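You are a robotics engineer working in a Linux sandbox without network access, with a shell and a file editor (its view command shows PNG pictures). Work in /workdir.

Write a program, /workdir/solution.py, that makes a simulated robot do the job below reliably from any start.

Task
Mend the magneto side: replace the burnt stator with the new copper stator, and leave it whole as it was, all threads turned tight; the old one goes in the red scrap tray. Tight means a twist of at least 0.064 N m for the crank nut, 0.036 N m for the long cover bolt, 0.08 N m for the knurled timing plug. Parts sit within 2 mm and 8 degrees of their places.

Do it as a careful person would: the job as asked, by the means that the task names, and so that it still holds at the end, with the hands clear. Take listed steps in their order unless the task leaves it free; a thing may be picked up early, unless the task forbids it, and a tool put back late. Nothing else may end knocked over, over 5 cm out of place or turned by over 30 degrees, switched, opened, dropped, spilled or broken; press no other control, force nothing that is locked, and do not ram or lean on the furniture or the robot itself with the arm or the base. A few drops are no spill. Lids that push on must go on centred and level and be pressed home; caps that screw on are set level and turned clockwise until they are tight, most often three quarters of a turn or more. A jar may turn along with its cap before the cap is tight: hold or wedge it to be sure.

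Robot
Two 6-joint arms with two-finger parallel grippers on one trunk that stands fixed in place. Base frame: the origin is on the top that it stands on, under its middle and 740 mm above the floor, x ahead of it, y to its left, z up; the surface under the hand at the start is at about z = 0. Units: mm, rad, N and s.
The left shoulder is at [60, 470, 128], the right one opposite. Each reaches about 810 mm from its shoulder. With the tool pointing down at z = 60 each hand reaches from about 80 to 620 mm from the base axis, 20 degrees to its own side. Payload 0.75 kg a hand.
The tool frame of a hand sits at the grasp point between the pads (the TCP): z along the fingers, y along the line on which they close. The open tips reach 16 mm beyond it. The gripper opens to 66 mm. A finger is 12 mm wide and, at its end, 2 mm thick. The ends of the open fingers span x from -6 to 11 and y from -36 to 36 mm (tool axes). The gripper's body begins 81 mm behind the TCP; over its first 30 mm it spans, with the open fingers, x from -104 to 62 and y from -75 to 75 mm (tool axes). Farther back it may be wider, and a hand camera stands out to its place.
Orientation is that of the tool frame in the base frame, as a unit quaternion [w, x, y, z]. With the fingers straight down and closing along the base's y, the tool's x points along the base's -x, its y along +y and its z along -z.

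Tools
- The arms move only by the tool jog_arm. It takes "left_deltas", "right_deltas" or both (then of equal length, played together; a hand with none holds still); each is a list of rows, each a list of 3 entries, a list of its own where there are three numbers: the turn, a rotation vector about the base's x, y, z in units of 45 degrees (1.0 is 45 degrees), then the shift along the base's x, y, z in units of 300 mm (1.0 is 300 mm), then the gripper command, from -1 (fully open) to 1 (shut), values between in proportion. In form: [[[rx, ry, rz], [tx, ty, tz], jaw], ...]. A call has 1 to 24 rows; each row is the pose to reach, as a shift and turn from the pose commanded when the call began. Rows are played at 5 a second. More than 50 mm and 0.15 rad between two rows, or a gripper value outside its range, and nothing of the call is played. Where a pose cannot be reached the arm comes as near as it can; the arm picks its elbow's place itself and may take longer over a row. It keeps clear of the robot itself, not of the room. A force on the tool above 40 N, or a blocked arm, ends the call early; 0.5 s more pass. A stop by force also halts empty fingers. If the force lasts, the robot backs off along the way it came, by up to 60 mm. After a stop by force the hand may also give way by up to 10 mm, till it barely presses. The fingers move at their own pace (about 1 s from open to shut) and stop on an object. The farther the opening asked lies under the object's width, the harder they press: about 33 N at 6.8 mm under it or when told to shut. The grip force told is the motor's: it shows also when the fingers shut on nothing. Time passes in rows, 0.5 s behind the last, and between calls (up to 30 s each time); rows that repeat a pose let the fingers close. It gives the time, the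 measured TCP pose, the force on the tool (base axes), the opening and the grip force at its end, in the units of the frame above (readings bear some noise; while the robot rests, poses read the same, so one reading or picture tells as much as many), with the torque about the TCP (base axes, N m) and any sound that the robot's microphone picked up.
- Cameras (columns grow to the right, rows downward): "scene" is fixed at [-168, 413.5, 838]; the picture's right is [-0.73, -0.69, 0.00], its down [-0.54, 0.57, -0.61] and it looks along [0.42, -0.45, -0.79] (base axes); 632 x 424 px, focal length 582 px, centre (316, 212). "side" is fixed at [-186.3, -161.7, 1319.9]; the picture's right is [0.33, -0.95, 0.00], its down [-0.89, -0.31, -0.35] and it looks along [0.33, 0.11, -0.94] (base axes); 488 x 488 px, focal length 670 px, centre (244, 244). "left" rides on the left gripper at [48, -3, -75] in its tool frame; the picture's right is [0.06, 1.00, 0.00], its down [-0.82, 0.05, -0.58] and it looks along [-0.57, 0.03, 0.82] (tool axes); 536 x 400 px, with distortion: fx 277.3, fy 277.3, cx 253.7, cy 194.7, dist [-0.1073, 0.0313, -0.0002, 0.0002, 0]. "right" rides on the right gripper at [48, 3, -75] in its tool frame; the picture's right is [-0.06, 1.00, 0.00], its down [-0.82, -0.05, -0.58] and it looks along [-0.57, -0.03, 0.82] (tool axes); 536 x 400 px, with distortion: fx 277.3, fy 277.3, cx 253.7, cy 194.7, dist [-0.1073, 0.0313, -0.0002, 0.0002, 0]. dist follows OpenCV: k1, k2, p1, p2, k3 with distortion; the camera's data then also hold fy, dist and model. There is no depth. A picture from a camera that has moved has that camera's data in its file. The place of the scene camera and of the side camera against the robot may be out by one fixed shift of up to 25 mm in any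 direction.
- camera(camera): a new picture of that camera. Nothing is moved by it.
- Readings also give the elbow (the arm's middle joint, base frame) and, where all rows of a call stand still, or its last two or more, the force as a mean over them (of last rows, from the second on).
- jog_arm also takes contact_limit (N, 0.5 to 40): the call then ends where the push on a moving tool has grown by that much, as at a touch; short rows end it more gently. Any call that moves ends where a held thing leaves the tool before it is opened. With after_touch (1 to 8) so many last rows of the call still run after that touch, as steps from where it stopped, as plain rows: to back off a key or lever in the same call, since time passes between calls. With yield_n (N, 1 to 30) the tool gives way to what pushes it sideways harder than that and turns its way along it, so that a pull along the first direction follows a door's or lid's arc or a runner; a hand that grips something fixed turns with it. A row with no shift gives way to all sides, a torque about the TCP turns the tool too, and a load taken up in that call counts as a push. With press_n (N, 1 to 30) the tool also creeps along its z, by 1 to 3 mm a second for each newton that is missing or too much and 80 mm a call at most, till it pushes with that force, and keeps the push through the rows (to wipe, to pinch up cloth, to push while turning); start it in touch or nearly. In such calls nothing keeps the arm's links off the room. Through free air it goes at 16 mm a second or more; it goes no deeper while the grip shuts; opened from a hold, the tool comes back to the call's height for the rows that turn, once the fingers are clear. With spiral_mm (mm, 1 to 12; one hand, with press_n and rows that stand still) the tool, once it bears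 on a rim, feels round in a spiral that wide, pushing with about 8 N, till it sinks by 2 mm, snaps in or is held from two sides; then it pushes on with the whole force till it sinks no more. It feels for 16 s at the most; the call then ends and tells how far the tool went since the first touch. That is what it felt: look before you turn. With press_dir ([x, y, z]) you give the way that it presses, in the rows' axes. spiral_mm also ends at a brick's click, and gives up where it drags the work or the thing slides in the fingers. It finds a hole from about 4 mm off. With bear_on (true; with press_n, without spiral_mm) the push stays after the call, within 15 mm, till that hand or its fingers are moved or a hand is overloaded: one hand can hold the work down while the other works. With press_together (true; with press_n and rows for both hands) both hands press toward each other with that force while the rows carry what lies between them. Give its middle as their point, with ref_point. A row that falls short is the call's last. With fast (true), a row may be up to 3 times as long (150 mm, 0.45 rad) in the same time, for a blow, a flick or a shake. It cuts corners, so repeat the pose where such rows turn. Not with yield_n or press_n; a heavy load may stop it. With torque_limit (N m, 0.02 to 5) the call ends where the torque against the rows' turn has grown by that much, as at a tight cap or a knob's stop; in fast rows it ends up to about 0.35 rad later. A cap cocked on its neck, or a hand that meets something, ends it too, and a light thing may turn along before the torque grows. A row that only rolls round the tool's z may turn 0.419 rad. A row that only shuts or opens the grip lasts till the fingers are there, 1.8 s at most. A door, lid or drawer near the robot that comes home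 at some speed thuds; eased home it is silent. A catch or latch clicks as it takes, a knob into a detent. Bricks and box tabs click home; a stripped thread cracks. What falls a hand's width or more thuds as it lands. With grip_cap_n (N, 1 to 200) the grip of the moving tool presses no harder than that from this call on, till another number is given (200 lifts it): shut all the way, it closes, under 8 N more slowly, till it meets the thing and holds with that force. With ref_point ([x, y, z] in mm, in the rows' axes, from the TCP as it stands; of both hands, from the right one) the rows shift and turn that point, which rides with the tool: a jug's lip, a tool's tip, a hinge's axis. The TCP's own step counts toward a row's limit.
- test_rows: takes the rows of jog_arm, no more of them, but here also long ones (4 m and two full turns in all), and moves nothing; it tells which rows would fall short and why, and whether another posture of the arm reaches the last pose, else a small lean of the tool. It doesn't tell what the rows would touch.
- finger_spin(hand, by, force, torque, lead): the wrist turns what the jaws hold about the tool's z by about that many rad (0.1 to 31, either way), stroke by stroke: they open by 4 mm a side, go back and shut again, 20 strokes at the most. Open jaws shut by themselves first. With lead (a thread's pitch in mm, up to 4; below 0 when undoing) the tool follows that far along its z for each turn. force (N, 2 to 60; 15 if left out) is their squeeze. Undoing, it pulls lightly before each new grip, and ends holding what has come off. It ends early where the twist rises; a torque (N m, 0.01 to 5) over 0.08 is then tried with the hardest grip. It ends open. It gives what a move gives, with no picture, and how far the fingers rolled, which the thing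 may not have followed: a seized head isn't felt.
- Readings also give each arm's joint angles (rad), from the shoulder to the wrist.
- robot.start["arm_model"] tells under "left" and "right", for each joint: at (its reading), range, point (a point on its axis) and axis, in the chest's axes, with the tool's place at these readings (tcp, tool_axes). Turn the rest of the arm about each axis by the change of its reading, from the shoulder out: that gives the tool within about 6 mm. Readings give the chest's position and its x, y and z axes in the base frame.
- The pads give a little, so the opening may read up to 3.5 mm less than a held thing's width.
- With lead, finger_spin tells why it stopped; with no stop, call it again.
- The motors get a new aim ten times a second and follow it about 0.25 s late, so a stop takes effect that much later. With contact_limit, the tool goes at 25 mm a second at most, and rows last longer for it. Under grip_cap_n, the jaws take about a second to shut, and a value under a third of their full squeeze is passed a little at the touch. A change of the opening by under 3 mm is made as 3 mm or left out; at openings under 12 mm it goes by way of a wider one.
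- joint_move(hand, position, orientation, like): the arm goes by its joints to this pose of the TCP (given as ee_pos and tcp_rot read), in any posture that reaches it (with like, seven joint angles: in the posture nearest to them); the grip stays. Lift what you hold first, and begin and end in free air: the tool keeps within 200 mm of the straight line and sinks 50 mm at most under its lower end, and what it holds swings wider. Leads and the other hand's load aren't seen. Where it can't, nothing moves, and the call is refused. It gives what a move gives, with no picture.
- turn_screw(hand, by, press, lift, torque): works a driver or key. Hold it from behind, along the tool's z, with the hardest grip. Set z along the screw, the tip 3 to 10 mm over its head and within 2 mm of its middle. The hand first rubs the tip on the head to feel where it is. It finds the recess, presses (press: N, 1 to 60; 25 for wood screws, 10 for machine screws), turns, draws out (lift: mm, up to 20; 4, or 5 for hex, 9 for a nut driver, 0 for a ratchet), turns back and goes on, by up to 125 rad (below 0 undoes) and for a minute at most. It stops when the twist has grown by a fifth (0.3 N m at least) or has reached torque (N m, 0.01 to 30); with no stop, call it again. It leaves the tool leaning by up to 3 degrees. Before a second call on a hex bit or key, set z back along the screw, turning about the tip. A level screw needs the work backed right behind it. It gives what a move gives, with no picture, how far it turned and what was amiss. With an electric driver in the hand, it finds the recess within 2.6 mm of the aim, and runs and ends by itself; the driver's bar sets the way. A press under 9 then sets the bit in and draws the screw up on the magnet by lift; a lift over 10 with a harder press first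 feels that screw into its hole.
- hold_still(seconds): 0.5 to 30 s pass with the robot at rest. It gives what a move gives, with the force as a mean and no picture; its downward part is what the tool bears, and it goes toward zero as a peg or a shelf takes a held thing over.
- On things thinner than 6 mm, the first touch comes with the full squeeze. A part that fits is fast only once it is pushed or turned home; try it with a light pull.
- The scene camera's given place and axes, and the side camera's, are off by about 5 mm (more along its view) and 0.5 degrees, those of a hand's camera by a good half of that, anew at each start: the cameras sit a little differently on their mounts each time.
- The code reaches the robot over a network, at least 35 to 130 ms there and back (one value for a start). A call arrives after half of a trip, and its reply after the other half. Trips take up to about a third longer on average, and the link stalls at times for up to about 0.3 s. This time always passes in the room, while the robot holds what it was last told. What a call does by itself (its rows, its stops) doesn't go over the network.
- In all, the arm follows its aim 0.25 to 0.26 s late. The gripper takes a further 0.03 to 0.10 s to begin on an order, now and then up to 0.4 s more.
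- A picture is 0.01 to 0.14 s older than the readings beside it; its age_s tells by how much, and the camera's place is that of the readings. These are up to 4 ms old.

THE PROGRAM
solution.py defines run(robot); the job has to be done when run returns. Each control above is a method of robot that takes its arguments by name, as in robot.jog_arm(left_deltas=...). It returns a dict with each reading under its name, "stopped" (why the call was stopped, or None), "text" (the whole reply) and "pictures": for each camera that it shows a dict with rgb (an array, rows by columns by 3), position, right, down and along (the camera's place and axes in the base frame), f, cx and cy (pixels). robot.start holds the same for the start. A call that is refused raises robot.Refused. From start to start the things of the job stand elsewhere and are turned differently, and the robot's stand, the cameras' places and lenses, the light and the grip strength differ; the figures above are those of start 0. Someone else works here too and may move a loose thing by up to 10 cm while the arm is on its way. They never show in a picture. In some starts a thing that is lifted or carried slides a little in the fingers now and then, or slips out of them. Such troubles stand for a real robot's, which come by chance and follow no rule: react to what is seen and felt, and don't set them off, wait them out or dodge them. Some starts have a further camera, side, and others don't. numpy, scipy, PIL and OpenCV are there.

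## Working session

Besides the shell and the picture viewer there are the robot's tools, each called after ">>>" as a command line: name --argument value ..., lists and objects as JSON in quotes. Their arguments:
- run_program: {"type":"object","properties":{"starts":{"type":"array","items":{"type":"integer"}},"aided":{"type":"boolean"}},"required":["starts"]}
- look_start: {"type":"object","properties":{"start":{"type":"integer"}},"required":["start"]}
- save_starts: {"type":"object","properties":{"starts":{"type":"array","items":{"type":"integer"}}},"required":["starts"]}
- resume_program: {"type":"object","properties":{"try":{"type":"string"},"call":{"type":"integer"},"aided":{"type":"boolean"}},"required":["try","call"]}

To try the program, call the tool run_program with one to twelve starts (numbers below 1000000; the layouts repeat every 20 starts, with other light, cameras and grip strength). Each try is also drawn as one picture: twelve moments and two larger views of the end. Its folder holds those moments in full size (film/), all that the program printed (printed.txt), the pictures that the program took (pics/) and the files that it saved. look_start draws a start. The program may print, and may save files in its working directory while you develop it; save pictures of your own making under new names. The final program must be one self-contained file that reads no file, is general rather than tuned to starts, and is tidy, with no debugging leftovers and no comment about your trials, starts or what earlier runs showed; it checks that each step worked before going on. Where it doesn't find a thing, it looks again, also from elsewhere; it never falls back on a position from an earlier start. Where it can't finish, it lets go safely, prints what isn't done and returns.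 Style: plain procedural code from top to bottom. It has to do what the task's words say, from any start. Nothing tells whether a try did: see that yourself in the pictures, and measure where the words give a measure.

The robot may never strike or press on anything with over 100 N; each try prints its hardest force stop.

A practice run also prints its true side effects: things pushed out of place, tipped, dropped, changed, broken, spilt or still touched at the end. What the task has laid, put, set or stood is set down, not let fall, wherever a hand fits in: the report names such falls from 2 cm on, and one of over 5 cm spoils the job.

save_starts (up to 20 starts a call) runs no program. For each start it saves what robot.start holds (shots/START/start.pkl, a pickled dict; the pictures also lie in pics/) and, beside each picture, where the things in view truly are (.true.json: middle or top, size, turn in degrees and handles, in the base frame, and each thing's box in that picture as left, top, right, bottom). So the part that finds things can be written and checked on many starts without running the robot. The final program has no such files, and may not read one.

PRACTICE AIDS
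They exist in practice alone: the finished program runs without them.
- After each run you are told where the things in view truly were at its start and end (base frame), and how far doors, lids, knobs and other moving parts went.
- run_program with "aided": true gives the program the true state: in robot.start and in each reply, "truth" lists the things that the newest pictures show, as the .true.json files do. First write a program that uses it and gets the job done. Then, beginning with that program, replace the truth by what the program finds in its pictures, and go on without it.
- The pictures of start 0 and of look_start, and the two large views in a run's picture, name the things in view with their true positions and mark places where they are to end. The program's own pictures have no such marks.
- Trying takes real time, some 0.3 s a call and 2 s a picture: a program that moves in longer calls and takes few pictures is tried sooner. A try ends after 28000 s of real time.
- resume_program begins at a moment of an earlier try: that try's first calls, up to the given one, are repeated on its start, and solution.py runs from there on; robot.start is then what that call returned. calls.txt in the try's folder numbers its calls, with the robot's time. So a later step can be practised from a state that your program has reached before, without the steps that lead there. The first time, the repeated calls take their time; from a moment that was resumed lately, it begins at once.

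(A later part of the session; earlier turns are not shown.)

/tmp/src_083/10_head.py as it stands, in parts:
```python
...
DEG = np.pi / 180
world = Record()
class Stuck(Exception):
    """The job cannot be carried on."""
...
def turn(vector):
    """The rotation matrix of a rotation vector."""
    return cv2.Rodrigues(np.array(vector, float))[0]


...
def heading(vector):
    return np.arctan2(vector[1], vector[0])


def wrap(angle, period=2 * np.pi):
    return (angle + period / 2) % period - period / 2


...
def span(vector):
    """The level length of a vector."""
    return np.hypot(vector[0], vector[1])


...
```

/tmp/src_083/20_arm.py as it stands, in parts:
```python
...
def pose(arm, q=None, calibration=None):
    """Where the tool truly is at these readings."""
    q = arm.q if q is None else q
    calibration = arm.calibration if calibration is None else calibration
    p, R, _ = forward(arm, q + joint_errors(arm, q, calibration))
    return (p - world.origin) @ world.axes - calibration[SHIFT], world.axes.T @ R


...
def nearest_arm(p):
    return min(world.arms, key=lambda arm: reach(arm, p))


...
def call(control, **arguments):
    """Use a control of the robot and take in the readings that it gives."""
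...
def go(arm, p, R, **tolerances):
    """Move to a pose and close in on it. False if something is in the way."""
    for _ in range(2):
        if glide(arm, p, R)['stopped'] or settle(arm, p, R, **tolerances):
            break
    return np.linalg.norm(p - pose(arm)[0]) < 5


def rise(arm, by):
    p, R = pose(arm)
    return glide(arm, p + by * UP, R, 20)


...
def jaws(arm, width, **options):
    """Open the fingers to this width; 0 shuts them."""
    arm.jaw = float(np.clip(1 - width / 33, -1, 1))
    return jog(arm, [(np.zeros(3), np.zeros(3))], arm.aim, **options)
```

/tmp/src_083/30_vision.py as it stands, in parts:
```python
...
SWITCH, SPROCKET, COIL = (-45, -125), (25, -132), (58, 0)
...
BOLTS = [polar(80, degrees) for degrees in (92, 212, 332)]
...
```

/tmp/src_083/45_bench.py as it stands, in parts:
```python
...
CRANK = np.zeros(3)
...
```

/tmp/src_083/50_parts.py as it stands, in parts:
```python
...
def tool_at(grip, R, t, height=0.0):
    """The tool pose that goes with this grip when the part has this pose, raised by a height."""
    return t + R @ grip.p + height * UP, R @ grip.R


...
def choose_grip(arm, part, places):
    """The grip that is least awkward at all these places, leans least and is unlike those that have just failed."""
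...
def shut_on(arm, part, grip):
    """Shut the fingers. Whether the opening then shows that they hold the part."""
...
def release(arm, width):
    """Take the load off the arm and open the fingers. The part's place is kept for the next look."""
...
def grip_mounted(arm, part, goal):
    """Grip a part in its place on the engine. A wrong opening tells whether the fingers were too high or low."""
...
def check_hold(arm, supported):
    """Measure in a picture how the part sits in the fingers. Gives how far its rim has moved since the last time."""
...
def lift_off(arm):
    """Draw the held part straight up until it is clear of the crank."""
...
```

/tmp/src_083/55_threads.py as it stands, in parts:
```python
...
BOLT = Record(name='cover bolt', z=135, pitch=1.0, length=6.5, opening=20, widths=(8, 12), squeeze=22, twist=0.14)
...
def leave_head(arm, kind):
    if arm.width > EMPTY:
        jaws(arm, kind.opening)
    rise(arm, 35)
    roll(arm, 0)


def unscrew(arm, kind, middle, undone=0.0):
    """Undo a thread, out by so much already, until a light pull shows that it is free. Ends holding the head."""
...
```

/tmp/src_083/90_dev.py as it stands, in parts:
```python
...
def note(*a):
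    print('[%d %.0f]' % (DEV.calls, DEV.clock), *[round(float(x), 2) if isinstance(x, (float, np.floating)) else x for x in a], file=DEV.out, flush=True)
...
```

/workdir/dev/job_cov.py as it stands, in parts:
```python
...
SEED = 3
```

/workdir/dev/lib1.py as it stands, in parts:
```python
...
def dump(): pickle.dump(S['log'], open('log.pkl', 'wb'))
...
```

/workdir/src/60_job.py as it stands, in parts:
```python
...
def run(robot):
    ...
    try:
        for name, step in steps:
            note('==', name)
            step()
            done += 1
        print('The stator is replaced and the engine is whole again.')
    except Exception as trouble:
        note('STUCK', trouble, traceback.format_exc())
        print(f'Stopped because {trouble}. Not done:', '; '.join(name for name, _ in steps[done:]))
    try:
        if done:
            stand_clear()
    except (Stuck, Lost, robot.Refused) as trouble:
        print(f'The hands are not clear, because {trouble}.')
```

View /workdir/runs/085_start2057/film.png

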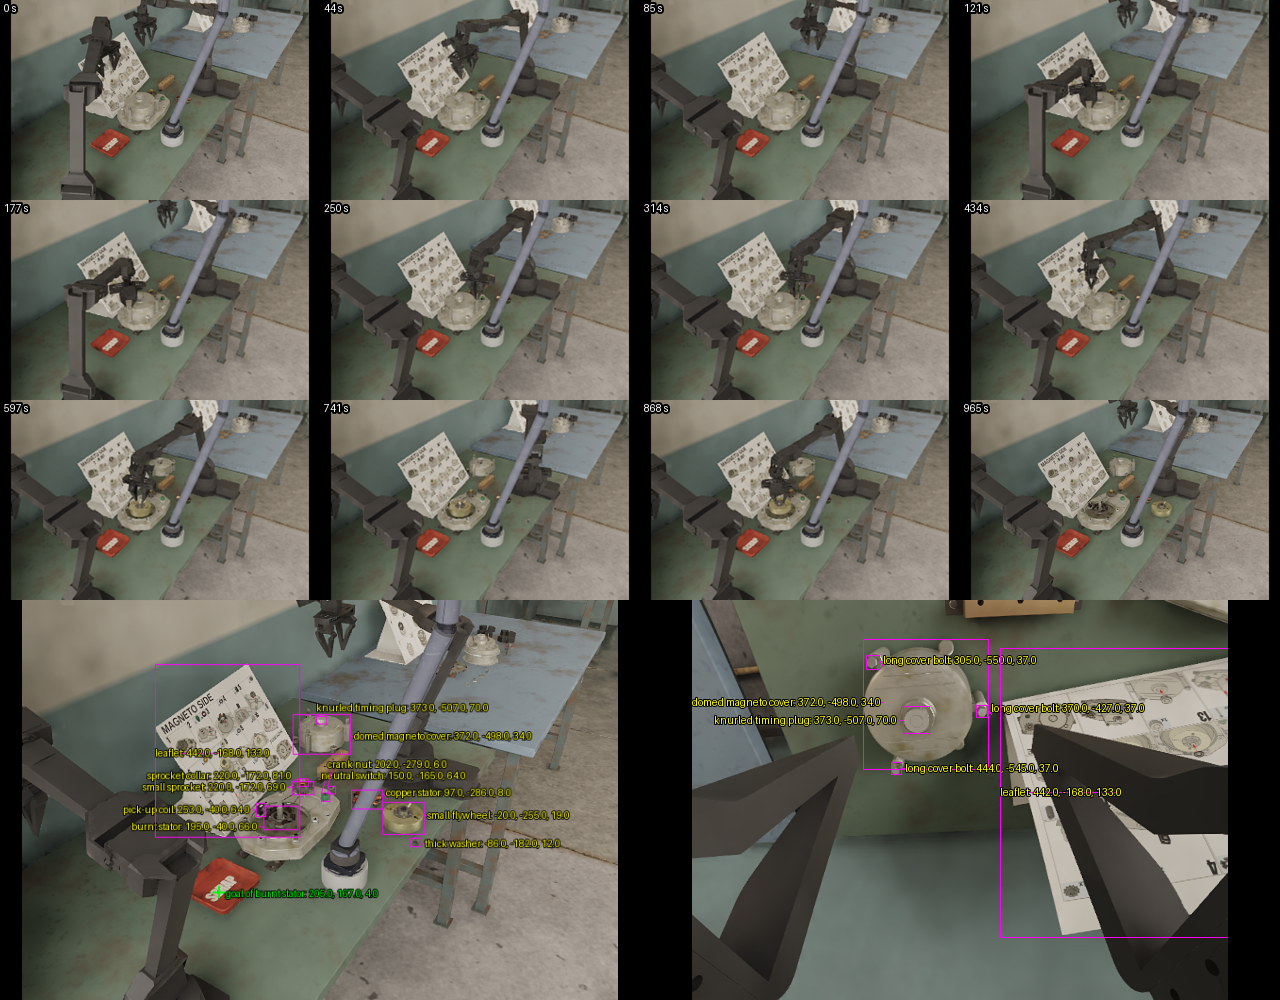

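```bash
cd /workdir && cat > solution.py <<'E'
import numpy as np, pickle
def show(tag, r):
    print(tag, [(t['name'][-5:], t['centre'], t.get('yaw'), t.get('tilt')) for t in r.get('truth', []) if any(k in t['name'] for k in ('cover', 'plug'))])
def run(robot):
    s = robot.start
    print({k: s[k] for k in s if k.startswith('left')})
    out = [s]
    for c in ('scene', 'left'):
        r = robot.camera(camera=c); show(c, r); out.append(r)
    r = robot.jog_arm(left_deltas=[[[0, 0, 0], [0, 0, 0], 1 - 46 / 33]]); show('open', r); out.append(r)
    for c in ('scene', 'left'):
        r = robot.camera(camera=c); show(c, r); out.append(r)
    pickle.dump(out, open('out.pkl', 'wb'))
E
```

```text
(no output)
```

>>> resume_program --try "085_start2053" --call 756 --aided true

```text
start 2053: the program ran to its end; ended at 1208 s after 5 calls; force stops 0; side effects: none; picture: runs/086_start2053/film.png
truly, at the start (base frame, mm): small sprocket middle [220.0, -122.0, 69.0], turned -90.0 degrees; domed magneto cover middle [194.0, 19.0, 94.0], turned -90.0 degrees; neutral switch middle [150.0, -115.0, 64.0], turned -90.0 degrees; copper stator middle [138.0, -290.0, 8.0], turned -44.0 degrees; sprocket collar middle [220.0, -122.0, 81.0], turned -90.0 degrees; long cover bolt middle [266.0, -28.0, 88.0], turned -90.0 degrees; long cover bolt middle [192.0, 90.0, 88.0], turned -90.0 degrees; long cover bolt middle [127.0, -32.0, 88.0], turned -90.0 degrees; knurled timing plug middle [195.0, 10.0, 130.0], turned -90.0 degrees; mag scrap top [283.0, 243.0, 4.0], turned -87.0 degrees; leaflet middle [444.0, -108.0, 133.0], turned -77.0 degrees; red scrap tray middle [283.0, 243.0, 11.0], turned -87.0 degrees
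truly, at the end (base frame, mm): small sprocket middle [220.0, -122.0, 69.0], turned -90.0 degrees; domed magneto cover middle [194.0, 19.0, 94.0], turned -90.0 degrees; neutral switch middle [150.0, -115.0, 64.0], turned -90.0 degrees; copper stator middle [195.0, 10.0, 66.0], turned -90.0 degrees; sprocket collar middle [220.0, -122.0, 81.0], turned -90.0 degrees; long cover bolt middle [266.0, -28.0, 94.0], turned 100.0 degrees; long cover bolt middle [192.0, 90.0, 94.0], turned 80.0 degrees; long cover bolt middle [127.0, -32.0, 94.0], turned -31.0 degrees; knurled timing plug middle [194.0, 10.0, 130.0], turned -90.0 degrees; burnt stator middle [290.0, 242.0, 12.0], turned -88.0 degrees; mag scrap top [283.0, 243.0, 4.0], turned -87.0 degrees; leaflet middle [444.0, -108.0, 133.0], turned -77.0 degrees; red scrap tray middle [283.0, 243.0, 11.0], turned -87.0 degrees
{'left_ee_pos': [199.7, 11.9, 155.8], 'left_tcp_rot': [-0.005, 0.387, 0.922, 0.009], 'left_force': [1.5, -4.7, -4.9], 'left_mean force': [1.38, -5.39, -5.15], 'left_moment': [0.15, 0.16, 0.01], 'left_grip_width': 27.8, 'left_grip_force': 32.3, 'left_joint angles': [1.276, 0.447, 0.0, 1.182, -0.003, 1.534, 0.482], 'left_elbow': [113.1, 294.3, 373.1], "left joints allow a turn about the tool's z of": [3.491, -2.443]}
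scene [('cover', [194.0, 18.0, 105.0], -90.0, 0), (' bolt', [266.0, -28.0, 99.0], 100.0, 0), (' bolt', [191.0, 89.0, 99.0], 90.0, 0), (' bolt', [127.0, -33.0, 98.0], -32.0, 0), (' plug', [195.0, 10.0, 141.0], -90.0, 0)]
left [('cover', [194.0, 18.0, 105.0], -90.0, 0), (' bolt', [266.0, -28.0, 99.0], 100.0, 0), (' bolt', [191.0, 89.0, 99.0], 90.0, 0), (' bolt', [127.0, -33.0, 98.0], -32.0, 0), (' plug', [195.0, 10.0, 141.0], -90.0, 0)]
open [('cover', [194.0, 19.0, 94.0], -90.0, 0), (' bolt', [266.0, -28.0, 94.0], 100.0, 0), (' bolt', [192.0, 90.0, 94.0], 80.0, 0), (' bolt', [127.0, -32.0, 94.0], -31.0, 0), (' plug', [194.0, 10.0, 130.0], -90.0, 0)]
scene [('cover', [194.0, 19.0, 94.0], -90.0, 0), (' bolt', [266.0, -28.0, 94.0], 100.0, 0), (' bolt', [192.0, 90.0, 94.0], 80.0, 0), (' bolt', [127.0, -32.0, 94.0], -31.0, 0), (' plug', [194.0, 10.0, 130.0], -90.0, 0)]
left [('cover', [194.0, 19.0, 94.0], -90.0, 0), (' bolt', [266.0, -28.0, 94.0], 100.0, 0), (' bolt', [192.0, 90.0, 94.0], 80.0, 0), (' bolt', [127.0, -32.0, 94.0], -31.0, 0), (' plug', [194.0, 10.0, 130.0], -90.0, 0)]
```

```bash
cd /workdir && cat > solution.py <<'E'
import numpy as np, pickle
def show(tag, r):
    print(tag, [(t['name'][-5:], t['centre'], t.get('yaw'), t.get('tilt')) for t in r.get('truth', []) if any(k in t['name'] for k in ('cover', 'plug'))])
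def run(robot):
    s = robot.start
    print({k: s[k] for k in s if k.startswith('left') or k in ('clock', 'stopped')}, s['text'][:200])
    show('scene', robot.camera(camera='scene'))
E
```

```text
(no output)
```

>>> resume_program --try "085_start2053" --call 757 --aided true

```text
start 2053: the program ran to its end; ended at 1208 s after 1 calls; force stops 0; side effects: none; picture: runs/087_start2053/film.png
truly, at the start (base frame, mm): small sprocket middle [220.0, -122.0, 69.0], turned -90.0 degrees; domed magneto cover middle [194.0, 19.0, 94.0], turned -90.0 degrees; neutral switch middle [150.0, -115.0, 64.0], turned -90.0 degrees; copper stator middle [138.0, -290.0, 8.0], turned -44.0 degrees; sprocket collar middle [220.0, -122.0, 81.0], turned -90.0 degrees; long cover bolt middle [266.0, -28.0, 88.0], turned -90.0 degrees; long cover bolt middle [192.0, 90.0, 88.0], turned -90.0 degrees; long cover bolt middle [127.0, -32.0, 88.0], turned -90.0 degrees; knurled timing plug middle [195.0, 10.0, 130.0], turned -90.0 degrees; mag scrap top [283.0, 243.0, 4.0], turned -87.0 degrees; leaflet middle [444.0, -108.0, 133.0], turned -77.0 degrees; red scrap tray middle [283.0, 243.0, 11.0], turned -87.0 degrees
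truly, at the end (base frame, mm): small sprocket middle [220.0, -122.0, 69.0], turned -90.0 degrees; hollow dowel middle [125.0, 51.0, 60.0], turned -85.0 degrees; domed magneto cover middle [196.0, 25.0, 100.0], turned -94.0 degrees; neutral switch middle [150.0, -115.0, 64.0], turned -90.0 degrees; sprocket collar middle [220.0, -122.0, 81.0], turned -90.0 degrees; long cover bolt middle [264.0, -27.0, 97.0], turned 112.0 degrees; long cover bolt middle [282.0, 141.0, 37.0], turned 142.0 degrees; long cover bolt middle [126.0, -20.0, 88.0], turned -105.0 degrees; knurled timing plug middle [195.0, 15.0, 135.0], turned -93.0 degrees; burnt stator middle [290.0, 242.0, 12.0], turned -88.0 degrees; mag scrap top [283.0, 243.0, 4.0], turned -87.0 degrees; leaflet middle [444.0, -108.0, 133.0], turned -77.0 degrees; red scrap tray middle [283.0, 243.0, 11.0], turned -87.0 degrees
{'stopped': None, 'clock': 1207.4, 'left_ee_pos': [199.8, 12.2, 156.9], 'left_tcp_rot': [-0.005, 0.386, 0.922, 0.009], 'left_force': [-0.8, 3.1, -0.2], 'left_mean force': [-1.16, 3.32, -1.22], 'left_moment': [-0.08, -0.04, 0.01], 'left_grip_width': 45.8, 'left_grip_force': 0.1, 'left_joint angles': [1.276, 0.445, 0.0, 1.18, -0.005, 1.536, 0.482], 'left_elbow': [113.1, 295.3, 373.1], "left joints allow a turn about the tool's z of": [3.491, -2.443]} clock: 1207.4
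left_ee_pos: [199.8, 12.2, 156.9]
left_tcp_rot: [-0.005, 0.386, 0.922, 0.009]
left_force: [-0.8, 3.1, -0.2]
left_mean force: [-1.16, 3.32, -1.22]
left_moment: [-0.08, -0.04, 0.01]
left_g
scene [('cover', [196.0, 26.0, 100.0], -94.0, 4), (' bolt', [263.0, -26.0, 97.0], 112.0, 4), (' bolt', [284.0, 144.0, 37.0], 141.0, 168), (' bolt', [126.0, -20.0, 88.0], -105.0, 2), (' plug', [195.0, 15.0, 135.0], -93.0, 4)]
```

```bash
cd /workdir && sed -n '51,$p' dev/exp_cover.py; for d in $(grep -l "exp_cover\|def regrip" runs/*/solution.py | xargs -n1 dirname); do echo "== $d $(awk '/SWITCH/{p=1} p' $d/log.txt | grep -c 'TRIAL\|trial')"; done
```

```text
DOWN_BY = dict(arc=arc((7, 2, 2)), arcg=arc((1, 1, 1)), arcs=arc((-11, -8, -5, -2, 1, 1)), plunge=plunge, soft8=soft(8), soft12=soft(12), drop15=drop(15), drop12=drop(12), drop13=drop(13), gentle=gentle, **globals().get('MORE', {}))
VERBOSE = globals().get('VERBOSE')
rng = np.random.default_rng(SEED)
for k in range(COUNT):
  offset = np.r_[rng.normal(0, SIGMA, 2), 0]; w = rng.normal(0, SIGMA * 0.6, 3) * DEG
  for mode in MODES:
    try:
        ch = check_hold(arm, False)
        if ch > 5: note('hold changed', ch); raise SystemExit
        at = lambda h: tool_at(part.grip, turn(w), part.seat + offset, h)
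        go(arm, *at(23), within=1.2, height_within=3.0)
        level = getattr(DOWN_BY[mode], 'level', None)
        if level: go(arm, *pose(arm, tipped(arm, readings_for(arm, *at(level)), 15 - level)), within=0.5, height_within=1.5)
        else: go(arm, *at(getattr(DOWN_BY[mode], 'start', 15)), within=0.5, height_within=1.5)
        def bel():
            p, R = pose(arm); A = R @ part.grip.R.T; return '%s%s' % (np.round((p - A @ part.grip.p - part.seat), 1), np.round(turn_vector(A) / DEG, 1))
        b0, q0 = bel(), arm.q
        s0 = state(); n0 = DEV.calls
        try: h = DOWN_BY[mode](arm, *at(0))
        except Lost: h = -99
        s1 = state()
        note('EXP', mode, '%s%s' % (np.round(offset[:2], 1), np.round(w / DEG, 1)) if SIGMA else '', 'ch %.1f' % ch, b0, s0.text if VERBOSE else '', '>', s1.text)
        if s1.gone: note('GONE'); raise SystemExit
        regrip([b for b, at in zip(BOLTS, s1.b[1:]) if at[2] < 93.5]); continue
        lift_off(arm)
    except Lost:
        note('regrip'); regrip()
== runs/066_start500 0
== runs/068_start2004 0
== runs/069_start2004 0
== runs/070_start506 0
== runs/071_start506 0
== runs/072_start506 0
== runs/073_start506 0
== runs/074_start506 0
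```

```bash
cd /workdir && for d in runs/06[6-9]_* runs/07[0-4]_*; do echo "== $d $(grep -c EXP $d/log.txt)"; grep "EXP\|GONE" $d/log.txt | sed 's/^\[[0-9 ]*\] EXP //' | cut -c1-150 | tail -9; done; grep -h "RESUME = " runs/07[0-4]_*/solution.py | sort | uniq -c
```

```text
== runs/066_start500 3
steps [1. 0.] ch 0.6 h 2.7 13 1,0,146 0,0,104 1,-1,104 0,1,105 t0 y0 > 1,0,132 0,0,94 0,0,94 0,1,94 t0 y0
steps [-1.5  0. ] ch 2.0 h 3.8 21 -2,0,144 -2,1,101 -1,0,101 -2,2,102 t0 y0 > 0,-1,130 0,0,93 0,0,94 0,1,94 t0 y0
    exec('def steps(arm, p, R):\n    for h in np.arange(12, -4, -1.5):\n        f = glide(arm, p + h * UP, R)[arm.name + "_force"]\n        q, A = pos
== runs/067_start2000 0
== runs/067_start2004 0
== runs/067_start2007 0
== runs/068_start2004 3
drop12 [0.3 0.8] [ 0.2 -0.8  0.5] h 113.9 -1,0,147 -2,0,105 -1,-1,103 -1,2,106 t1 y1 > 0,-1,130 0,0,94 0,0,93 0,0,94 t0 y0
soft8 [0.3 0.8] [ 0.2 -0.8  0.5] h -99 -1,0,146 -2,1,104 0,0,104 0,3,105 t1 y1 > 2,-21,133 3,-18,100 2,-17,87 1,-18,87 t6 y0
[841 1355] GONE
    exec('SEED=1;SIGMA=1.0;COUNT=12;MODES=["drop12","soft8","gentle","plunge"]\narm, part = world.arm, world.parts.cover\ndef state():\n    r = call(\
== runs/069_start2004 2
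gentle [ 0.2 -0.5] [-0.2 -1.5  1.1] h 6.5 -2,0,146 -3,-1,103 0,-3,103 -1,1,107 t2 y2 > -2,-2,136 -2,-1,96 0,-2,94 0,1,96 t2 y1
plunge [ 0.2 -0.5] [-0.2 -1.5  1.1] h 6.2 -1,0,145 -2,0,102 1,-2,101 0,2,105 t2 y1 > 6,0,136 -13,1,102 10,-147,7 t6 y14
[741 1200] GONE
== runs/070_start506 2
arc  ch 0.6 [ 0.1  0.8 15.3][ 0.7 -0.2 -0.1] > [-0.5 -1.   0.4][-1.1  0.5 -0. ] [34 -3 -1  3] 0,0,130 0,0,94 0,0,94 0,0,94 t0 y0
arcg  ch inf [-0.6  0.5 16.3][ 0.7 -0.2  0.3] > [ 0.9  0.4 13.1][ 0.2 -0.   0.2] [11 -6  0  3] 0,0,137 45,102,5 2,-2,94 1,7,97 t3 y3
[731 1167] GONE
== runs/071_start506 6
drop13 [ 0.8 -1. ][ 0.1 -0.1 -0.1] ch 0.6 [ 0.8 -0.5 14. ][ 0.4 -0.4  0. ]  > 0,0,130 0,0,93 0,0,94 t0 y0
drop13 [-0.1 -0.8][-0.1 -0.2  0.8] ch 2.1 [-0.4 -0.4 13.2][-0.2 -0.3  0.6]  > 0,0,130 0,0,94 0,0,94 0,0,94 t0 y0
drop13 [ 0.1 -0.1][-0.1 -0.2 -0.3] ch 4.8 [-0.2  0.3 13.1][-0.2 -0.4 -0.2]  > 0,0,130 0,0,94 0,0,94 0,0,94 t0 y0
drop13 [-0.2  0.2][-0.1  0.2 -0. ] ch 1.6 [-0.1  0.3 14.1][-0.1  0.1 -0.1]  > 0,-1,130 0,0,94 0,0,94 0,0,94 t0 y0
drop13 [0.  0.6][ 0.1 -0.1 -0. ] ch 3.2 [-0.3 -0.6 13.8][-0.3 -0.1 -0.2]  > 0,1,130 0,0,94 0,0,94 0,0,94 t0 y0
drop13 [0.2 0.8][-0.1 -0.1  0.2] ch 4.7 [ 0.1  1.1 13.4][ 0.  -0.1  0.2]  > 1,0,130 0,0,94 0,0,94 0,0,94 t0 y0
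== runs/072_start506 6
[1.6 0. ] [0. 0. 0.] ch 0.5 1,-1,143 1,-1,101 1,-1,100 t0 y0 > 0,0,130 0,0,94 0,0,94 t0 y0
[ 0. -2.] [0. 0. 0.] ch 4.9 0,-2,143 0,-3,101 0,-3,101 -1,-2,101 t0 y0 > 0,0,130 0,0,94 0,0,94 0,0,94 t0 y0
[0. 0.] [0.  0.  1.7] ch 2.6 0,0,142 -2,0,100 2,-1,100 1,2,100 t0 y2 > 0,0,130 0,0,94 0,0,94 0,0,94 t0 y0
[-2.5  0. ] [0. 0. 0.] ch 2.5 -1,0,142 -1,-1,100 -1,-2,100 -2,0,101 t0 y0 > 0,0,130 0,0,94 0,0,94 0,0,94 t0 y0
[0. 3.] [0. 0. 0.] ch 5.6 0,3,142 0,3,100 0,2,100 0,4,100 t0 y0 > 5,10,135 -4,9,93 6,5,98 4,16,87 t4 y4
seated? False
== runs/073_start506 2
[0.  3.3] [0. 0. 0.] ch 0.5 0,3,144 0,3,102 0,2,102 t0 y0 > 0,3,135 1,7,102 0,8,88 t7 y-1
seated? False
== runs/074_start506 3
[0.  3.3] [0. 0. 0.] ch 0.5 0,3,143 -1,3,102 -1,2,101 t0 y0 > 0,2,135 2,5,102 -1,7,88 t7 y-1
seated? False
-1,0,130 0,0,94 0,0,94 0,0,94 t0 y0
      5 RESUME = ('057_start506', 681)
```

```bash
cd /workdir && awk '/SWITCH/{p=1} p' runs/066_start500/log.txt | cut -c1-170 | head -50; grep -B6 -A3 "passed its limit" runs/064_start500/log.txt | cut -c1-170
```

```text
[644 1084] SWITCH
[645 1084]  hold cover [ 0.09 -0.05  0.11] [0.22 0.15 0.1 ] 0.96 0.51 T[-1, 7, 164] y0 t0
[653 1114]   s 9.0 [-0.3  0.  10. ] [-0.1 -0.1] -7 1,0,139 0,0,97 1,-1,97 0,1,98 t0 y0
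[655 1115]   s 7.5 [-0.8 -0.1  7.9] [-0.1 -0.1] -8 0,0,138 0,0,95 0,0,95 -1,1,96 t0 y0
[657 1116]   s 6.0 [-1.   0.5  5.8] [ 0.  -0.1] -8 0,1,135 0,0,94 0,0,94 0,1,94 t0 y0
[659 1118]   s 4.5 [-0.4 -0.7  5.9] [-0.1 -0. ] -8 1,-1,136 0,0,94 0,0,94 0,1,94 t0 y0
[661 1119]   s 3.0 [-0.5 -0.1  2.7] [-0.1 -0. ] -6 1,0,132 0,0,94 0,0,94 0,1,94 t0 y0
[662 1119] EXP steps [1. 0.] ch 0.6 h 2.7 13 1,0,146 0,0,104 1,-1,104 0,1,105 t0 y0 > 1,0,132 0,0,94 0,0,94 0,1,94 t0 y0
[666 1129] lifted cover [  1.42  -2.49 212.41] T[0, 8, 161] y0 t1
[667 1129]  hold cover [-0.1   0.6   0.24] [-0.41 -0.16  0.7 ] 0.87 0.46 T[0, 8, 161] y0 t1
[675 1137]   s 9.0 [ 0.6 -0.2 11. ] [-0.2 -0.1] -4 -1,0,141 -2,0,98 -1,0,98 -1,1,99 t0 y0
[677 1139]   s 7.5 [0.3 0.7 8. ] [-0.1 -0. ] -2 -1,1,137 -1,0,96 -1,1,96 -1,1,95 t0 y0
[679 1140]   s 6.0 [0.4 0.3 7.8] [-0.2  0. ] -7 -1,0,137 -1,0,94 -1,-1,96 0,0,96 t1 y0
[681 1141]   s 4.5 [-0.2  1.   4.6] [-0.1 -0.1] -9 0,0,130 0,0,93 0,0,94 0,1,94 t1 y0
[683 1143]   s 3.0 [0.3 0.2 5.9] [-0.2 -0.1] -5 0,-1,132 0,0,93 0,0,94 0,1,94 t0 y0
[685 1144]   s 1.5 [0.2 0.4 3.9] [-0.2 -0.2] 1 0,-1,130 0,0,93 0,0,94 0,1,94 t0 y0
[687 1145]   s 0.0 [0.3 0.3 3.8] [-0.3 -0.2] 4 0,-1,130 0,0,93 0,0,94 0,1,94 t0 y0
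[689 1147]   s -1.5 [0.3 0.3 3.8] [-0.4 -0.2] 7 0,-1,130 0,0,93 0,0,94 0,1,94 t0 y0
[691 1148]   s -3.0 [0.2 0.4 3.8] [-0.6 -0.3] 9 0,-1,130 0,0,93 0,0,94 0,1,94 t0 y0
[692 1148] EXP steps [-1.5  0. ] ch 2.0 h 3.8 21 -2,0,144 -2,1,101 -1,0,101 -2,2,102 t0 y0 > 0,-1,130 0,0,93 0,0,94 0,1,94 t0 y0
[695 1160] STOP stopped in row 18 (left hand): the held thing left the tool; the commanded pose is now the measured one
[696 1161] regrip
[702 1167] sight left 15 110 0.45 [-0.3  -0.15  0.  ] [0.13 0.07 0.05]
[706 1172] shut cover 28.6 [  0.82  -1.34 144.4 ] T[-1, 8, 94] y0 t0
[710 1186] STOP stopped in row 7 (left hand): the held thing left the tool; the commanded pose is now the measured one
Traceback (most recent call last):
  File "<string>", line 40, in <module>
  File "<string>", line 1459, in lift_off
  File "<string>", line 311, in glide
  File "<string>", line 285, in send
  File "<string>", line 269, in jog
<run_path>.Lost: the cover left the fingers

During handling of the above exception, another exception occurred:

Traceback (most recent call last):
  File "solution.py", line 2017, in run
    exec('def steps(arm, p, R):\n    for h in np.arange(12, -4, -1.5):\n        f = glide(arm, p + h * UP, R)[arm.name + "_force"]\n        q, A = pose(arm)\n        if h
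    ~~~~^^^^^^^^^^^^^^^^^^^^^^^^^^^^^^^^^^^^^^^^^^^^^^^^^^^^^^^^^^^^^^^^^^^^^^^^^^^^^^^^^^^^^^^^^^^^^^^^^^^^^^^^^^^^^^^^^^^^^^^^^^^^^^^^^^^^^^^^^^^^^^^^^^^^^^^^^^^^^^^^^^
  File "<string>", line 42, in <module>
  File "<string>", line 25, in regrip
  File "<string>", line 1459, in lift_off
  File "<string>", line 311, in glide
  File "<string>", line 285, in send
  File "<string>", line 269, in jog
<run_path>.Lost: the cover left the fingers
[676 1144] EXP plunge [0.  1.2] [0.1 0.5] [-0.8 -0.1  0.2] F12 0,2,145 -0,2,103 1,1,102 0,3,103 > 0,0,130 -0,0,94 -0,0,94 0,1,94
[681 1156]  hold cover [ 0.94  0.02 -0.71] [-0.14  1.48  0.3 ] 0.87 0.46 T[-1, 8, 144] y0 t1
[689 1162] EXP plunge [-0.  -1.2] [0.  0.5] [0.2 0.8 0.1] F14 0,0,145 -0,0,103 1,-1,103 0,1,103 > 0,0,130 -0,0,94 -0,0,94 0,1,94
[694 1174]  hold cover [ 1.21 -0.59  0.07] [0.48 0.89 0.09] 0.86 0.45 T[0, 9, 141] y0 t1
[701 1178] EXP plunge [-0.85  0.85] [-0.1 -0.4] [0.2 0.1 0.4] F6 -1,1,144 -1,1,102 -1,1,102 -1,2,102 > 0,1,130 -0,0,94 -0,0,94 0,1,94
[705 1189]  hold cover [ 0.52 -0.41  0.16] [0.31 0.54 0.4 ] 0.84 0.44 T[-2, 9, 142] y0 t1
[711 1194] STOP stopped in row 3 (left hand): the force on the tool passed its limit at 40 N (the readings are from after the 
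[714 1195] EXP plunge [ 0.85 -0.85] [-0.1  0.1] [-1.6  0.6  4.2] F7 1,-1,146 1,-1,103 2,-1,104 1,-0,104 > -1,1,134 -0,0,94 -0,0,94 0,1,94
[718 1205]  hold cover [0.75 0.86 0.15] [-0.55 -0.09  0.02] 0.8 0.43 T[-1, 8, 142] y0 t1
[726 1211] EXP plunge [-2.  0.] [-0.3  0.4] [1.3 0.1 0.4] F5 -2,0,146 -1,0,103 -1,0,103 -1,1,104 > -1,0,130 -0,0,94 -0,0,94 0,1,94
```

```bash
cd /workdir && grep -A7 "== refit the cover" runs/084_start573/log.txt | cut -c1-120 | tail -2; grep "hold cover\|rests cover" runs/084_start573/log.txt | cut -c1-150; cat > dev/exp_h.py <<'E'
arm, part = world.arm, world.parts.cover
def state():
    r = call('camera', camera='scene'); T = r['truth']
    if sum('bolt' in t['name'] for t in T) < 3: T = T + call('camera', camera=arm.name)['truth']
    out, tilt, yaws = {}, None, {}
    for t in T:
        if 'domed' in t['name']: tilt = (int(t['tilt']), int(t['yaw'] + 90))
        if 'bolt' in t['name'] or 'plug' in t['name']:
            c = np.array(t['centre']) - DEV.crank
            ref = min(BOLTS, key=lambda b: span(c - b)) if 'bolt' in t['name'] else CRANK
            out[int(heading(ref) / DEG % 360)] = c - ref; yaws[int(heading(ref) / DEG % 360)] = t['yaw']
    b = np.array([out[k] for k in sorted(out)])
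    return Record(b=b, yaws=yaws, text=' '.join('%d,%d,%d' % tuple(np.rint(x)) for x in b) + ' t%s y%s' % (tilt or '??'), gone=any(span(x) > 5 for x in b) or b[0, 2] > 132)
def regrip():
    for attempt in range(4):
        try:
            part.mounted = True; world.outline = closed_engine_outline
            grip = part.grip
            if attempt:
                release(arm, 66); rise(arm, 30)
                for bolt in BOLTS if attempt > 1 else ():
                    a = nearest_arm(bolt); unscrew(a, BOLT, bolt, BOLT.length - 1); rise(a, -4.5); leave_head(a, BOLT)
                grip_mounted(arm, part, (np.eye(3), part.seat))
            else:
                grip = choose_grip(arm, part, [(np.eye(3), part.seat)])
                go(arm, *tool_at(grip, np.eye(3), part.seat, 0), height_within=0.7)
                if not shut_on(arm, part, grip): continue
            lift_off(arm); return
        except (Lost, Stuck) as e: note('regrip failed', e)
    raise Stuck('regrip')
rng = np.random.default_rng(SEED)
k = 0
while k < COUNT:
    offset = np.r_[rng.normal(0, SIGMA, 2), 0]; w = np.r_[0, 0, rng.normal(0, SIGMA * 0.5)] * DEG; h = HEIGHTS[k % len(HEIGHTS)]
    try:
        check_hold(arm, False)
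        at = lambda h: tool_at(part.grip, turn(w), part.seat + offset, h)
        go(arm, *at(h + 8), within=1.2, height_within=3.0)
        go(arm, *at(h), within=0.6, height_within=1.0)
        p, R = pose(arm); A = R @ part.grip.R.T
        s0 = state()
        arm.held = None; jaws(arm, 46); release(arm, 46); arm.load = 0
        s1 = state()
        note('EXP', h, np.round(p - A @ part.grip.p - part.seat, 1), s0.text, '>', s1.text, [int(wrap(s1.yaws[b] - s0.yaws[b], 360)) for b in s1.yaws if b and b in s0.yaws])
        k += 1
        if s1.gone: note('GONE'); raise SystemExit
    except Lost: note('lost')
    regrip()
E
```

```text
[740 1193] shut cover 27.8 [283.56 261.97  84.82] T[280, 273, 34] y0 t0
[741 1193]  hold cover [0.72 0.37 0.16] [-0.    0.03  0.2 ] 0.9 0.43 T[280, 273, 34] y0 t0
[741 1193]  hold cover [0.72 0.37 0.16] [-0.    0.03  0.2 ] 0.9 0.43 T[280, 273, 34] y0 t0
[746 1202]  hold cover [0.09 0.06 0.15] [-0.26  0.34  0.  ] 0.88 0.43 T[-2, 9, 163] y0 t0
[751 1209]  rests cover 0.0 [  1.72  -1.51 157.88] T[-1, 9, 106] y0 t0
```

```bash
cd /workdir && cat > dev/exp.sh <<'E'
#!/bin/bash
# exp.sh RUN CALL FILE 'settings'
cd /workdir; python dev/switch.py $1 $2 "$4
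$(cat $3)"
E
chmod +x dev/exp.sh; dev/exp.sh 084_start573 745 dev/exp_h.py 'SEED=1;SIGMA=0.6;COUNT=24;HEIGHTS=[10.0]'
```

```text
(no output)
```

>>> resume_program --try "084_start573" --call 745 --aided true

```text
start 573: the program ran to its end; ended at 1229 s after 9 calls; force stops 1, the hardest at 40 N; side effects: none; picture: runs/088_start573/film.png
truly, at the start (base frame, mm): small sprocket middle [220.0, -122.0, 69.0], turned -90.0 degrees; domed magneto cover middle [194.0, 19.0, 94.0], turned -90.0 degrees; neutral switch middle [150.0, -115.0, 64.0], turned -90.0 degrees; copper stator middle [139.0, -290.0, 8.0], turned -44.0 degrees; sprocket collar middle [220.0, -122.0, 81.0], turned -90.0 degrees; long cover bolt middle [266.0, -27.0, 88.0], turned -90.0 degrees; long cover bolt middle [192.0, 90.0, 88.0], turned -90.0 degrees; long cover bolt middle [127.0, -32.0, 88.0], turned -90.0 degrees; knurled timing plug middle [195.0, 10.0, 130.0], turned -90.0 degrees; mag scrap top [283.0, 243.0, 4.0], turned -87.0 degrees; leaflet middle [444.0, -108.0, 133.0], turned -77.0 degrees; red scrap tray middle [283.0, 243.0, 11.0], turned -87.0 degrees
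truly, at the end (base frame, mm): small flywheel middle [195.0, 10.0, 75.0], turned -89.0 degrees; small sprocket middle [220.0, -122.0, 69.0], turned -90.0 degrees; hollow dowel middle [259.0, 60.0, 60.0], turned -89.0 degrees; hollow dowel middle [125.0, 51.0, 60.0], turned -87.0 degrees; domed magneto cover middle [182.0, -34.0, 110.0], turned -93.0 degrees; neutral switch middle [150.0, -115.0, 64.0], turned -90.0 degrees; copper stator middle [195.0, 10.0, 66.0], turned -90.0 degrees; pick-up coil middle [253.0, 10.0, 64.0], turned -90.0 degrees; sprocket collar middle [220.0, -122.0, 81.0], turned -90.0 degrees; long cover bolt middle [252.0, -83.0, 101.0], turned 97.0 degrees; long cover bolt middle [184.0, 37.0, 118.0], turned 117.0 degrees; long cover bolt middle [114.0, -80.0, 95.0], turned -85.0 degrees; knurled timing plug middle [181.0, -47.0, 145.0], turned -93.0 degrees; burnt stator middle [282.0, 244.0, 12.0], turned -92.0 degrees; mag scrap top [283.0, 243.0, 4.0], turned -87.0 degrees; leaflet middle [444.0, -108.0, 133.0], turned -77.0 degrees
```

```bash
cd /workdir; cat > /tmp/w/ex.sh <<'E'
d=$(ls -d /workdir/runs/* | tail -1); awk '/SWITCH/{p=1} p' $d/log.txt | grep "EXP\|GONE\|CRASH\|failed\|lost\|DONE" | sed 's/^\[[0-9 ]*\] EXP //' | cut -c1-150 | tail -${1:-30}; echo "trials: $(grep -c EXP $d/log.txt) in $d"
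E
bash /tmp/w/ex.sh
```

```text
10.0 [ -9.2 -51.3  28.6] -8,-56,158 -2,-53,123 -11,-48,112 -11,-57,113 t5 y-5 > -14,-57,145 -8,-53,118 -13,-48,95 -14,-55,101 t8 y-3 [3, 33, 1]
[754 1229] GONE
trials: 1 in /workdir/runs/088_start573
```

```bash
cd /workdir && sed -i 's/^rng = np.random.default_rng(SEED)/swing(arm, arm.q); rng = np.random.default_rng(SEED)/' dev/exp_h.py && dev/exp.sh 084_start573 745 dev/exp_h.py 'SEED=1;SIGMA=0.6;COUNT=24;HEIGHTS=[10.0]'
```

```text
(no output)
```

>>> resume_program --try "084_start573" --call 745 --aided true

```text
start 573: the program ran to its end; ended at 1987 s after 507 calls; force stops 0; side effects: none; picture: runs/089_start573/film.png
truly, at the start (base frame, mm): small sprocket middle [220.0, -122.0, 69.0], turned -90.0 degrees; domed magneto cover middle [194.0, 19.0, 94.0], turned -90.0 degrees; neutral switch middle [150.0, -115.0, 64.0], turned -90.0 degrees; copper stator middle [139.0, -290.0, 8.0], turned -44.0 degrees; sprocket collar middle [220.0, -122.0, 81.0], turned -90.0 degrees; long cover bolt middle [266.0, -27.0, 88.0], turned -90.0 degrees; long cover bolt middle [192.0, 90.0, 88.0], turned -90.0 degrees; long cover bolt middle [127.0, -32.0, 88.0], turned -90.0 degrees; knurled timing plug middle [195.0, 10.0, 130.0], turned -90.0 degrees; mag scrap top [283.0, 243.0, 4.0], turned -87.0 degrees; leaflet middle [444.0, -108.0, 133.0], turned -77.0 degrees; red scrap tray middle [283.0, 243.0, 11.0], turned -87.0 degrees
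truly, at the end (base frame, mm): small flywheel middle [195.0, 10.0, 75.0], turned -90.0 degrees; thick washer middle [195.0, 9.0, 96.0], turned -97.0 degrees; small sprocket middle [220.0, -122.0, 69.0], turned -90.0 degrees; hollow dowel middle [259.0, 60.0, 60.0], turned -56.0 degrees; hollow dowel middle [124.0, 51.0, 60.0], turned -156.0 degrees; domed magneto cover middle [195.0, 20.0, 101.0], turned -91.0 degrees; neutral switch middle [150.0, -115.0, 64.0], turned -90.0 degrees; pick-up coil middle [253.0, 10.0, 64.0], turned -90.0 degrees; sprocket collar middle [220.0, -122.0, 81.0], turned -90.0 degrees; crank nut middle [195.0, 10.0, 103.0], turned 170.0 degrees; long cover bolt middle [266.0, -27.0, 93.0], turned 101.0 degrees; long cover bolt middle [194.0, 91.0, 97.0], turned -112.0 degrees; long cover bolt middle [127.0, -30.0, 97.0], turned 124.0 degrees; knurled timing plug middle [197.0, 10.0, 136.0], turned -90.0 degrees; burnt stator middle [282.0, 244.0, 12.0], turned -92.0 degrees; mag scrap top [283.0, 243.0, 4.0], turned -87.0 degrees
CRASH AttributeError("'NoneType' object has no attribute 'grip'")
```

```bash
bash /tmp/w/ex.sh
```

```text
10.0 [ 0.6  0.4 10.5] 0,1,140 0,1,98 1,0,98 0,2,99 t0 y0 > 0,0,130 0,0,94 0,0,94 0,1,94 t0 y1 [4, 40, 0]
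10.0 [-0.5  0.4 10.9] -1,1,141 -1,1,99 0,1,98 -1,2,99 t0 y1 > 1,0,130 0,0,94 0,0,94 0,1,94 t0 y0 [0, -120, -2]
10.0 [-0.7 -0.   9.4] 0,0,139 -1,0,97 -1,0,97 -1,1,97 t0 y0 > 0,0,130 0,0,94 0,0,94 0,1,94 t0 y0 [-9, 3, -1]
10.0 [ 0.5 -0.4 10.7] 0,0,141 0,1,98 0,0,98 0,1,99 t0 y0 > 0,0,130 0,0,94 0,0,94 0,1,94 t0 y0 [1, 0, 0]
10.0 [-0.4  0.5  9.5] -1,1,139 0,0,97 0,0,97 -1,0,97 t0 y0 > 0,0,130 0,0,94 0,0,94 0,1,94 t0 y0 [-1, -6, -1]
[856 1386] regrip failed the cover left the fingers
[874 1417] regrip failed the cover left the fingers
10.0 [ 0.4 -0.5 10.1] 1,0,140 0,0,98 0,0,98 -1,1,98 t0 y0 > 0,1,130 0,0,94 0,0,94 0,1,94 t0 y0 [0, 0, 0]
10.0 [-0.8 -0.3 10.1] 0,0,140 -1,0,97 0,-1,98 -1,0,97 t0 y0 > 0,0,130 0,0,94 0,0,94 0,1,94 t0 y0 [0, 0, -3]
10.0 [-0.1  0.7 10.9] 0,1,140 0,2,98 1,0,99 0,1,98 t0 y0 > 0,-1,130 0,0,94 0,0,94 0,1,94 t0 y0 [1, -15, 23]
10.0 [-2.  -0.6 11. ] -2,-1,141 -2,0,99 -2,0,98 -2,1,99 t0 y0 > 1,0,130 0,0,94 0,0,94 0,1,94 t0 y0 [-37, -8, 163]
10.0 [-0.3  0.4 10.9] 0,0,140 0,1,98 0,1,98 -1,1,98 t0 y0 > -1,0,130 0,0,94 0,0,94 0,1,94 t0 y0 [-64, 13, 5]
10.0 [ 0.9 -0.5  9.4] 1,-1,139 1,0,97 1,0,97 1,1,97 t0 y0 > 0,1,130 0,0,94 0,0,94 0,1,94 t0 y0 [5, 1, -12]
10.0 [ 1.1  0.8 10.3] 1,1,140 1,0,98 1,0,98 1,1,98 t0 y0 > 0,0,130 0,0,94 0,0,94 0,1,93 t0 y0 [-17, 0, -1]
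[1159 1849] regrip failed the cover left the fingers
[1252 1987] CRASH AttributeError("'NoneType' object has no attribute 'grip'") [('run', 2044), ('<module>', 49), ('regrip', 29), ('lift_off', 1457), ('
trials: 12 in /workdir/runs/089_start573
```

```bash
cd /workdir && for d in runs/0[4-8]*_start*; do n=$(basename $d); [ "$n" \< "047" ] && continue; grep -q "RESUME = (" $d/solution.py && continue; [ -f $d/printed.txt ] || continue; t=$(grep -v "^The stator is replaced" $d/printed.txt | sed 's/Trying again, because the //; s/ left the fingers/ SLIP/; s/Not done.*//; s/Stopped because/FAIL/' | uniq | head -4 | tr '\n' ' ' | cut -c1-150); [ -n "$t" ] && echo "$n $t"; done; echo; for d in runs/0[4-8]*_start*; do n=$(basename $d); [ "$n" \< "047" ] && continue; grep -q "RESUME = (" $d/solution.py && continue; echo ${n%%_*}; done | uniq -c | tr '\n' ' '; for d in runs/0[4-8]*_start*; do n=$(basename $d); [ "$n" \< "047" ] && continue; [ -f $d/log.txt ] && ! grep -q "RESUME = (" $d/solution.py && grep -H "LOST.*left the" $d/log.txt | head -2 | sed 's/runs\///; s/\/log.txt//' | cut -c1-140; done
```

```text
047_start317 FAIL the washer has fallen where the hand cannot get at it.  
049_start1005 washer SLIP. FAIL the washer could not be moved.  
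049_start1006 FAIL the left camera does not get a clear view of the engine.  
049_start1009 flywheel does not go into its place as it is held. FAIL the crank nut was not found.  
049_start1010 cover does not go into its place as it is held. 
050_start1005 washer SLIP. 
050_start1006 FAIL the left camera does not get a clear view of the engine.  
050_start1009 flywheel SLIP. 
056_start409 burnt stator SLIP. 
056_start411 cover does not go into its place as it is held. 
057_start504 FAIL the crank nut meets something where it is to be set down.  
057_start506 cover does not go into its place as it is held. 
057_start509 burnt stator SLIP. 
059_start2000 cover SLIP. FAIL the fingers do not find the cover bolt.  
059_start2001 cover does not go into its place as it is held. 
059_start2004 FAIL the fingers do not find the cover bolt.  
059_start2007 FAIL the washer could not be moved.  
059_start2010 washer SLIP. 
060_start2004 {'clock': 1127.9, 'left_ee_pos': [194.0, 54.6, 170.0], 'left_force': [-1.8, 5.3, -9.4], 'left_grip_width': 27.7} 8] | right_elbow: [14.0, -469.1, 430.
061_start2004 {'clock': 1133.2, 'left_ee_pos': [194.0, 54.1, 146.7], 'left_force': [-0.1, -2.0, -0.9], 'left_grip_width': 27.7} ow: [14.0, -469.1, 430.1] | left joi
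062_start2004 {'clock': 1131.8, 'left_ee_pos': [193.8, 54.3, 161.9], 'left_force': [-0.3, -1.0, -6.3], 'left_grip_width': 27.7} st axes: [[1.0, 0.0, 0.0], [0.0, 1.0
067_start2007 washer SLIP. 
075_start517 flywheel SLIP. 
075_start518 flywheel SLIP. 
075_start519 flywheel SLIP. 
076_start529 flywheel SLIP. FAIL the flywheel could not be moved.  
077_start2015 flywheel SLIP. 
077_start2019 FAIL the scrap tray or the copper stator was not found.  
077_start2022 cover SLIP. 
079_start2029 flywheel SLIP. 
079_start2030 washer SLIP. 
079_start2032 flywheel SLIP. washer SLIP. 
079_start2039 FAIL the copper stator was not found.  
080_start2039 flywheel SLIP. 
080_start549 burnt stator SLIP. 
080_start553 cover does not sit in its place. cover SLIP. FAIL the cover could not be moved.  
080_start559 FAIL the fingers do not find the crank nut.  
084_start2045 washer SLIP. 
084_start567 flywheel SLIP. 
085_start2053 cover does not sit in its place. FAIL the fingers do not find the cover bolt.  
085_start2054 crank nut does not go into its place as it is held. 
085_start2056 cover SLIP. copper stator SLIP. 
085_start2057 washer SLIP. FAIL the washer was not found.  
085_start2058 flywheel SLIP. 
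086_start2053 {'left_ee_pos': [199.7, 11.9, 155.8], 'left_tcp_rot': [-0.005, 0.387, 0.922, 0.009], 'left_force': [1.5, -4.7, -4.9], 'left_mean force': [1.38, -5.39,
087_start2053 {'stopped': None, 'clock': 1207.4, 'left_ee_pos': [199.8, 12.2, 156.9], 'left_tcp_rot': [-0.005, 0.386, 0.922, 0.009], 'left_force': [-0.8, 3.1, -0.2]

     12 047      12 049       3 050      12 056      12 057      12 059       1 060       1 061       1 062       3 067      12 075      12 076      12 077       4 078      12 079       8 080      10 083      10 084      10 085       1 086       1 087 047_start301:[531 883] LOST the flywheel left the fingers [  0.98  -1.71 168.04] T[-17, 23, 91] y-9 t30
047_start304:[596 934] LOST the washer left the fingers [-50.3   71.85 134.52] T[-72, 118, 2] y26 t0
047_start306:[476 798] LOST the flywheel left the fingers [ -21.81 -253.04  129.4 ] T[-25, -256, 19] y-1 t0
047_start309:[439 742] LOST the burnt stator left the fingers [ -0.05  -6.04 111.43] T[0, 0, 67] y0 t0
047_start317:[361 636] LOST the washer left the fingers [-75.12 -46.96 135.69] T[-23, -26, 84] y-39 t0
047_start317:[614 1020] LOST the washer left the fingers [-105.92  -85.72   88.08] T[-97, -78, 2] y-11 t0
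050_start1005:[375 646] LOST the washer left the fingers [147.28 330.1   32.31] T[153, 335, 2] y-1 t0
050_start1009:[422 721] LOST the flywheel left the fingers [  2.19  -5.68 137.06] T[0, 0, 75] y8 t0
056_start409:[438 756] LOST the burnt stator left the fingers [  0.11  -5.19 110.55] T[0, 0, 67] y-1 t0
057_start509:[445 769] LOST the burnt stator left the fingers [  0.12  -4.6  109.84] T[0, 0, 67] y1 t0
067_start2007:[361 648] LOST the washer left the fingers [  12.26 -237.44   32.09] T[13, -237, 2] y-11 t0
075_start517:[378 685] LOST the flywheel left the fingers [ -0.25   4.8  136.47] T[0, 0, 75] y7 t0
075_start518:[429 774] LOST the flywheel left the fingers [ 186.28 -257.12   63.89] T[171, -248, 19] y0 t0
075_start519:[394 679] LOST the flywheel left the fingers [  2.26  -3.41 125.02] T[0, 0, 75] y9 t0
075_start519:[420 713] LOST the flywheel left the fingers [-77.72  68.95 166.14] T[-21, 19, 92] y8 t30
076_start529:[555 950] LOST the flywheel left the fingers [  4.36  -1.95 164.65] T[-175, 213, 7] y170 t166
080_start2039:[415 714] LOST the flywheel left the fingers [  0.45  -3.68 136.24] T[0, 0, 75] y7 t0
080_start549:[474 828] LOST the burnt stator left the fingers [  0.    -5.34 109.53] T[0, 0, 67] y-1 t0
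080_start553:[756 1228] LOST the cover left the fingers [ -2.35  -2.79 170.68] T[-3, 11, 100] y2 t3
080_start553:[781 1270] LOST the cover left the fingers [ -3.08  -2.26 172.15] T[-3, 11, 100] y2 t3
084_start2045:[362 633] LOST the washer left the fingers [-162.39   57.88  134.29] T[-140, 17, 2] y89 t180
084_start567:[410 727] LOST the flywheel left the fingers [ 191.36 -379.71   62.67] T[192, -382, 19] y0 t0
```

```bash
cd /workdir && sed -i 's/^            lift_off(arm); return/            if not arm.held: continue\n            lift_off(arm); return/' dev/exp_h.py && dev/exp.sh 084_start573 745 dev/exp_h.py 'SEED=2;SIGMA=0.7;COUNT=40;HEIGHTS=[17.0,12.0]'
```

```text
(no output)
```

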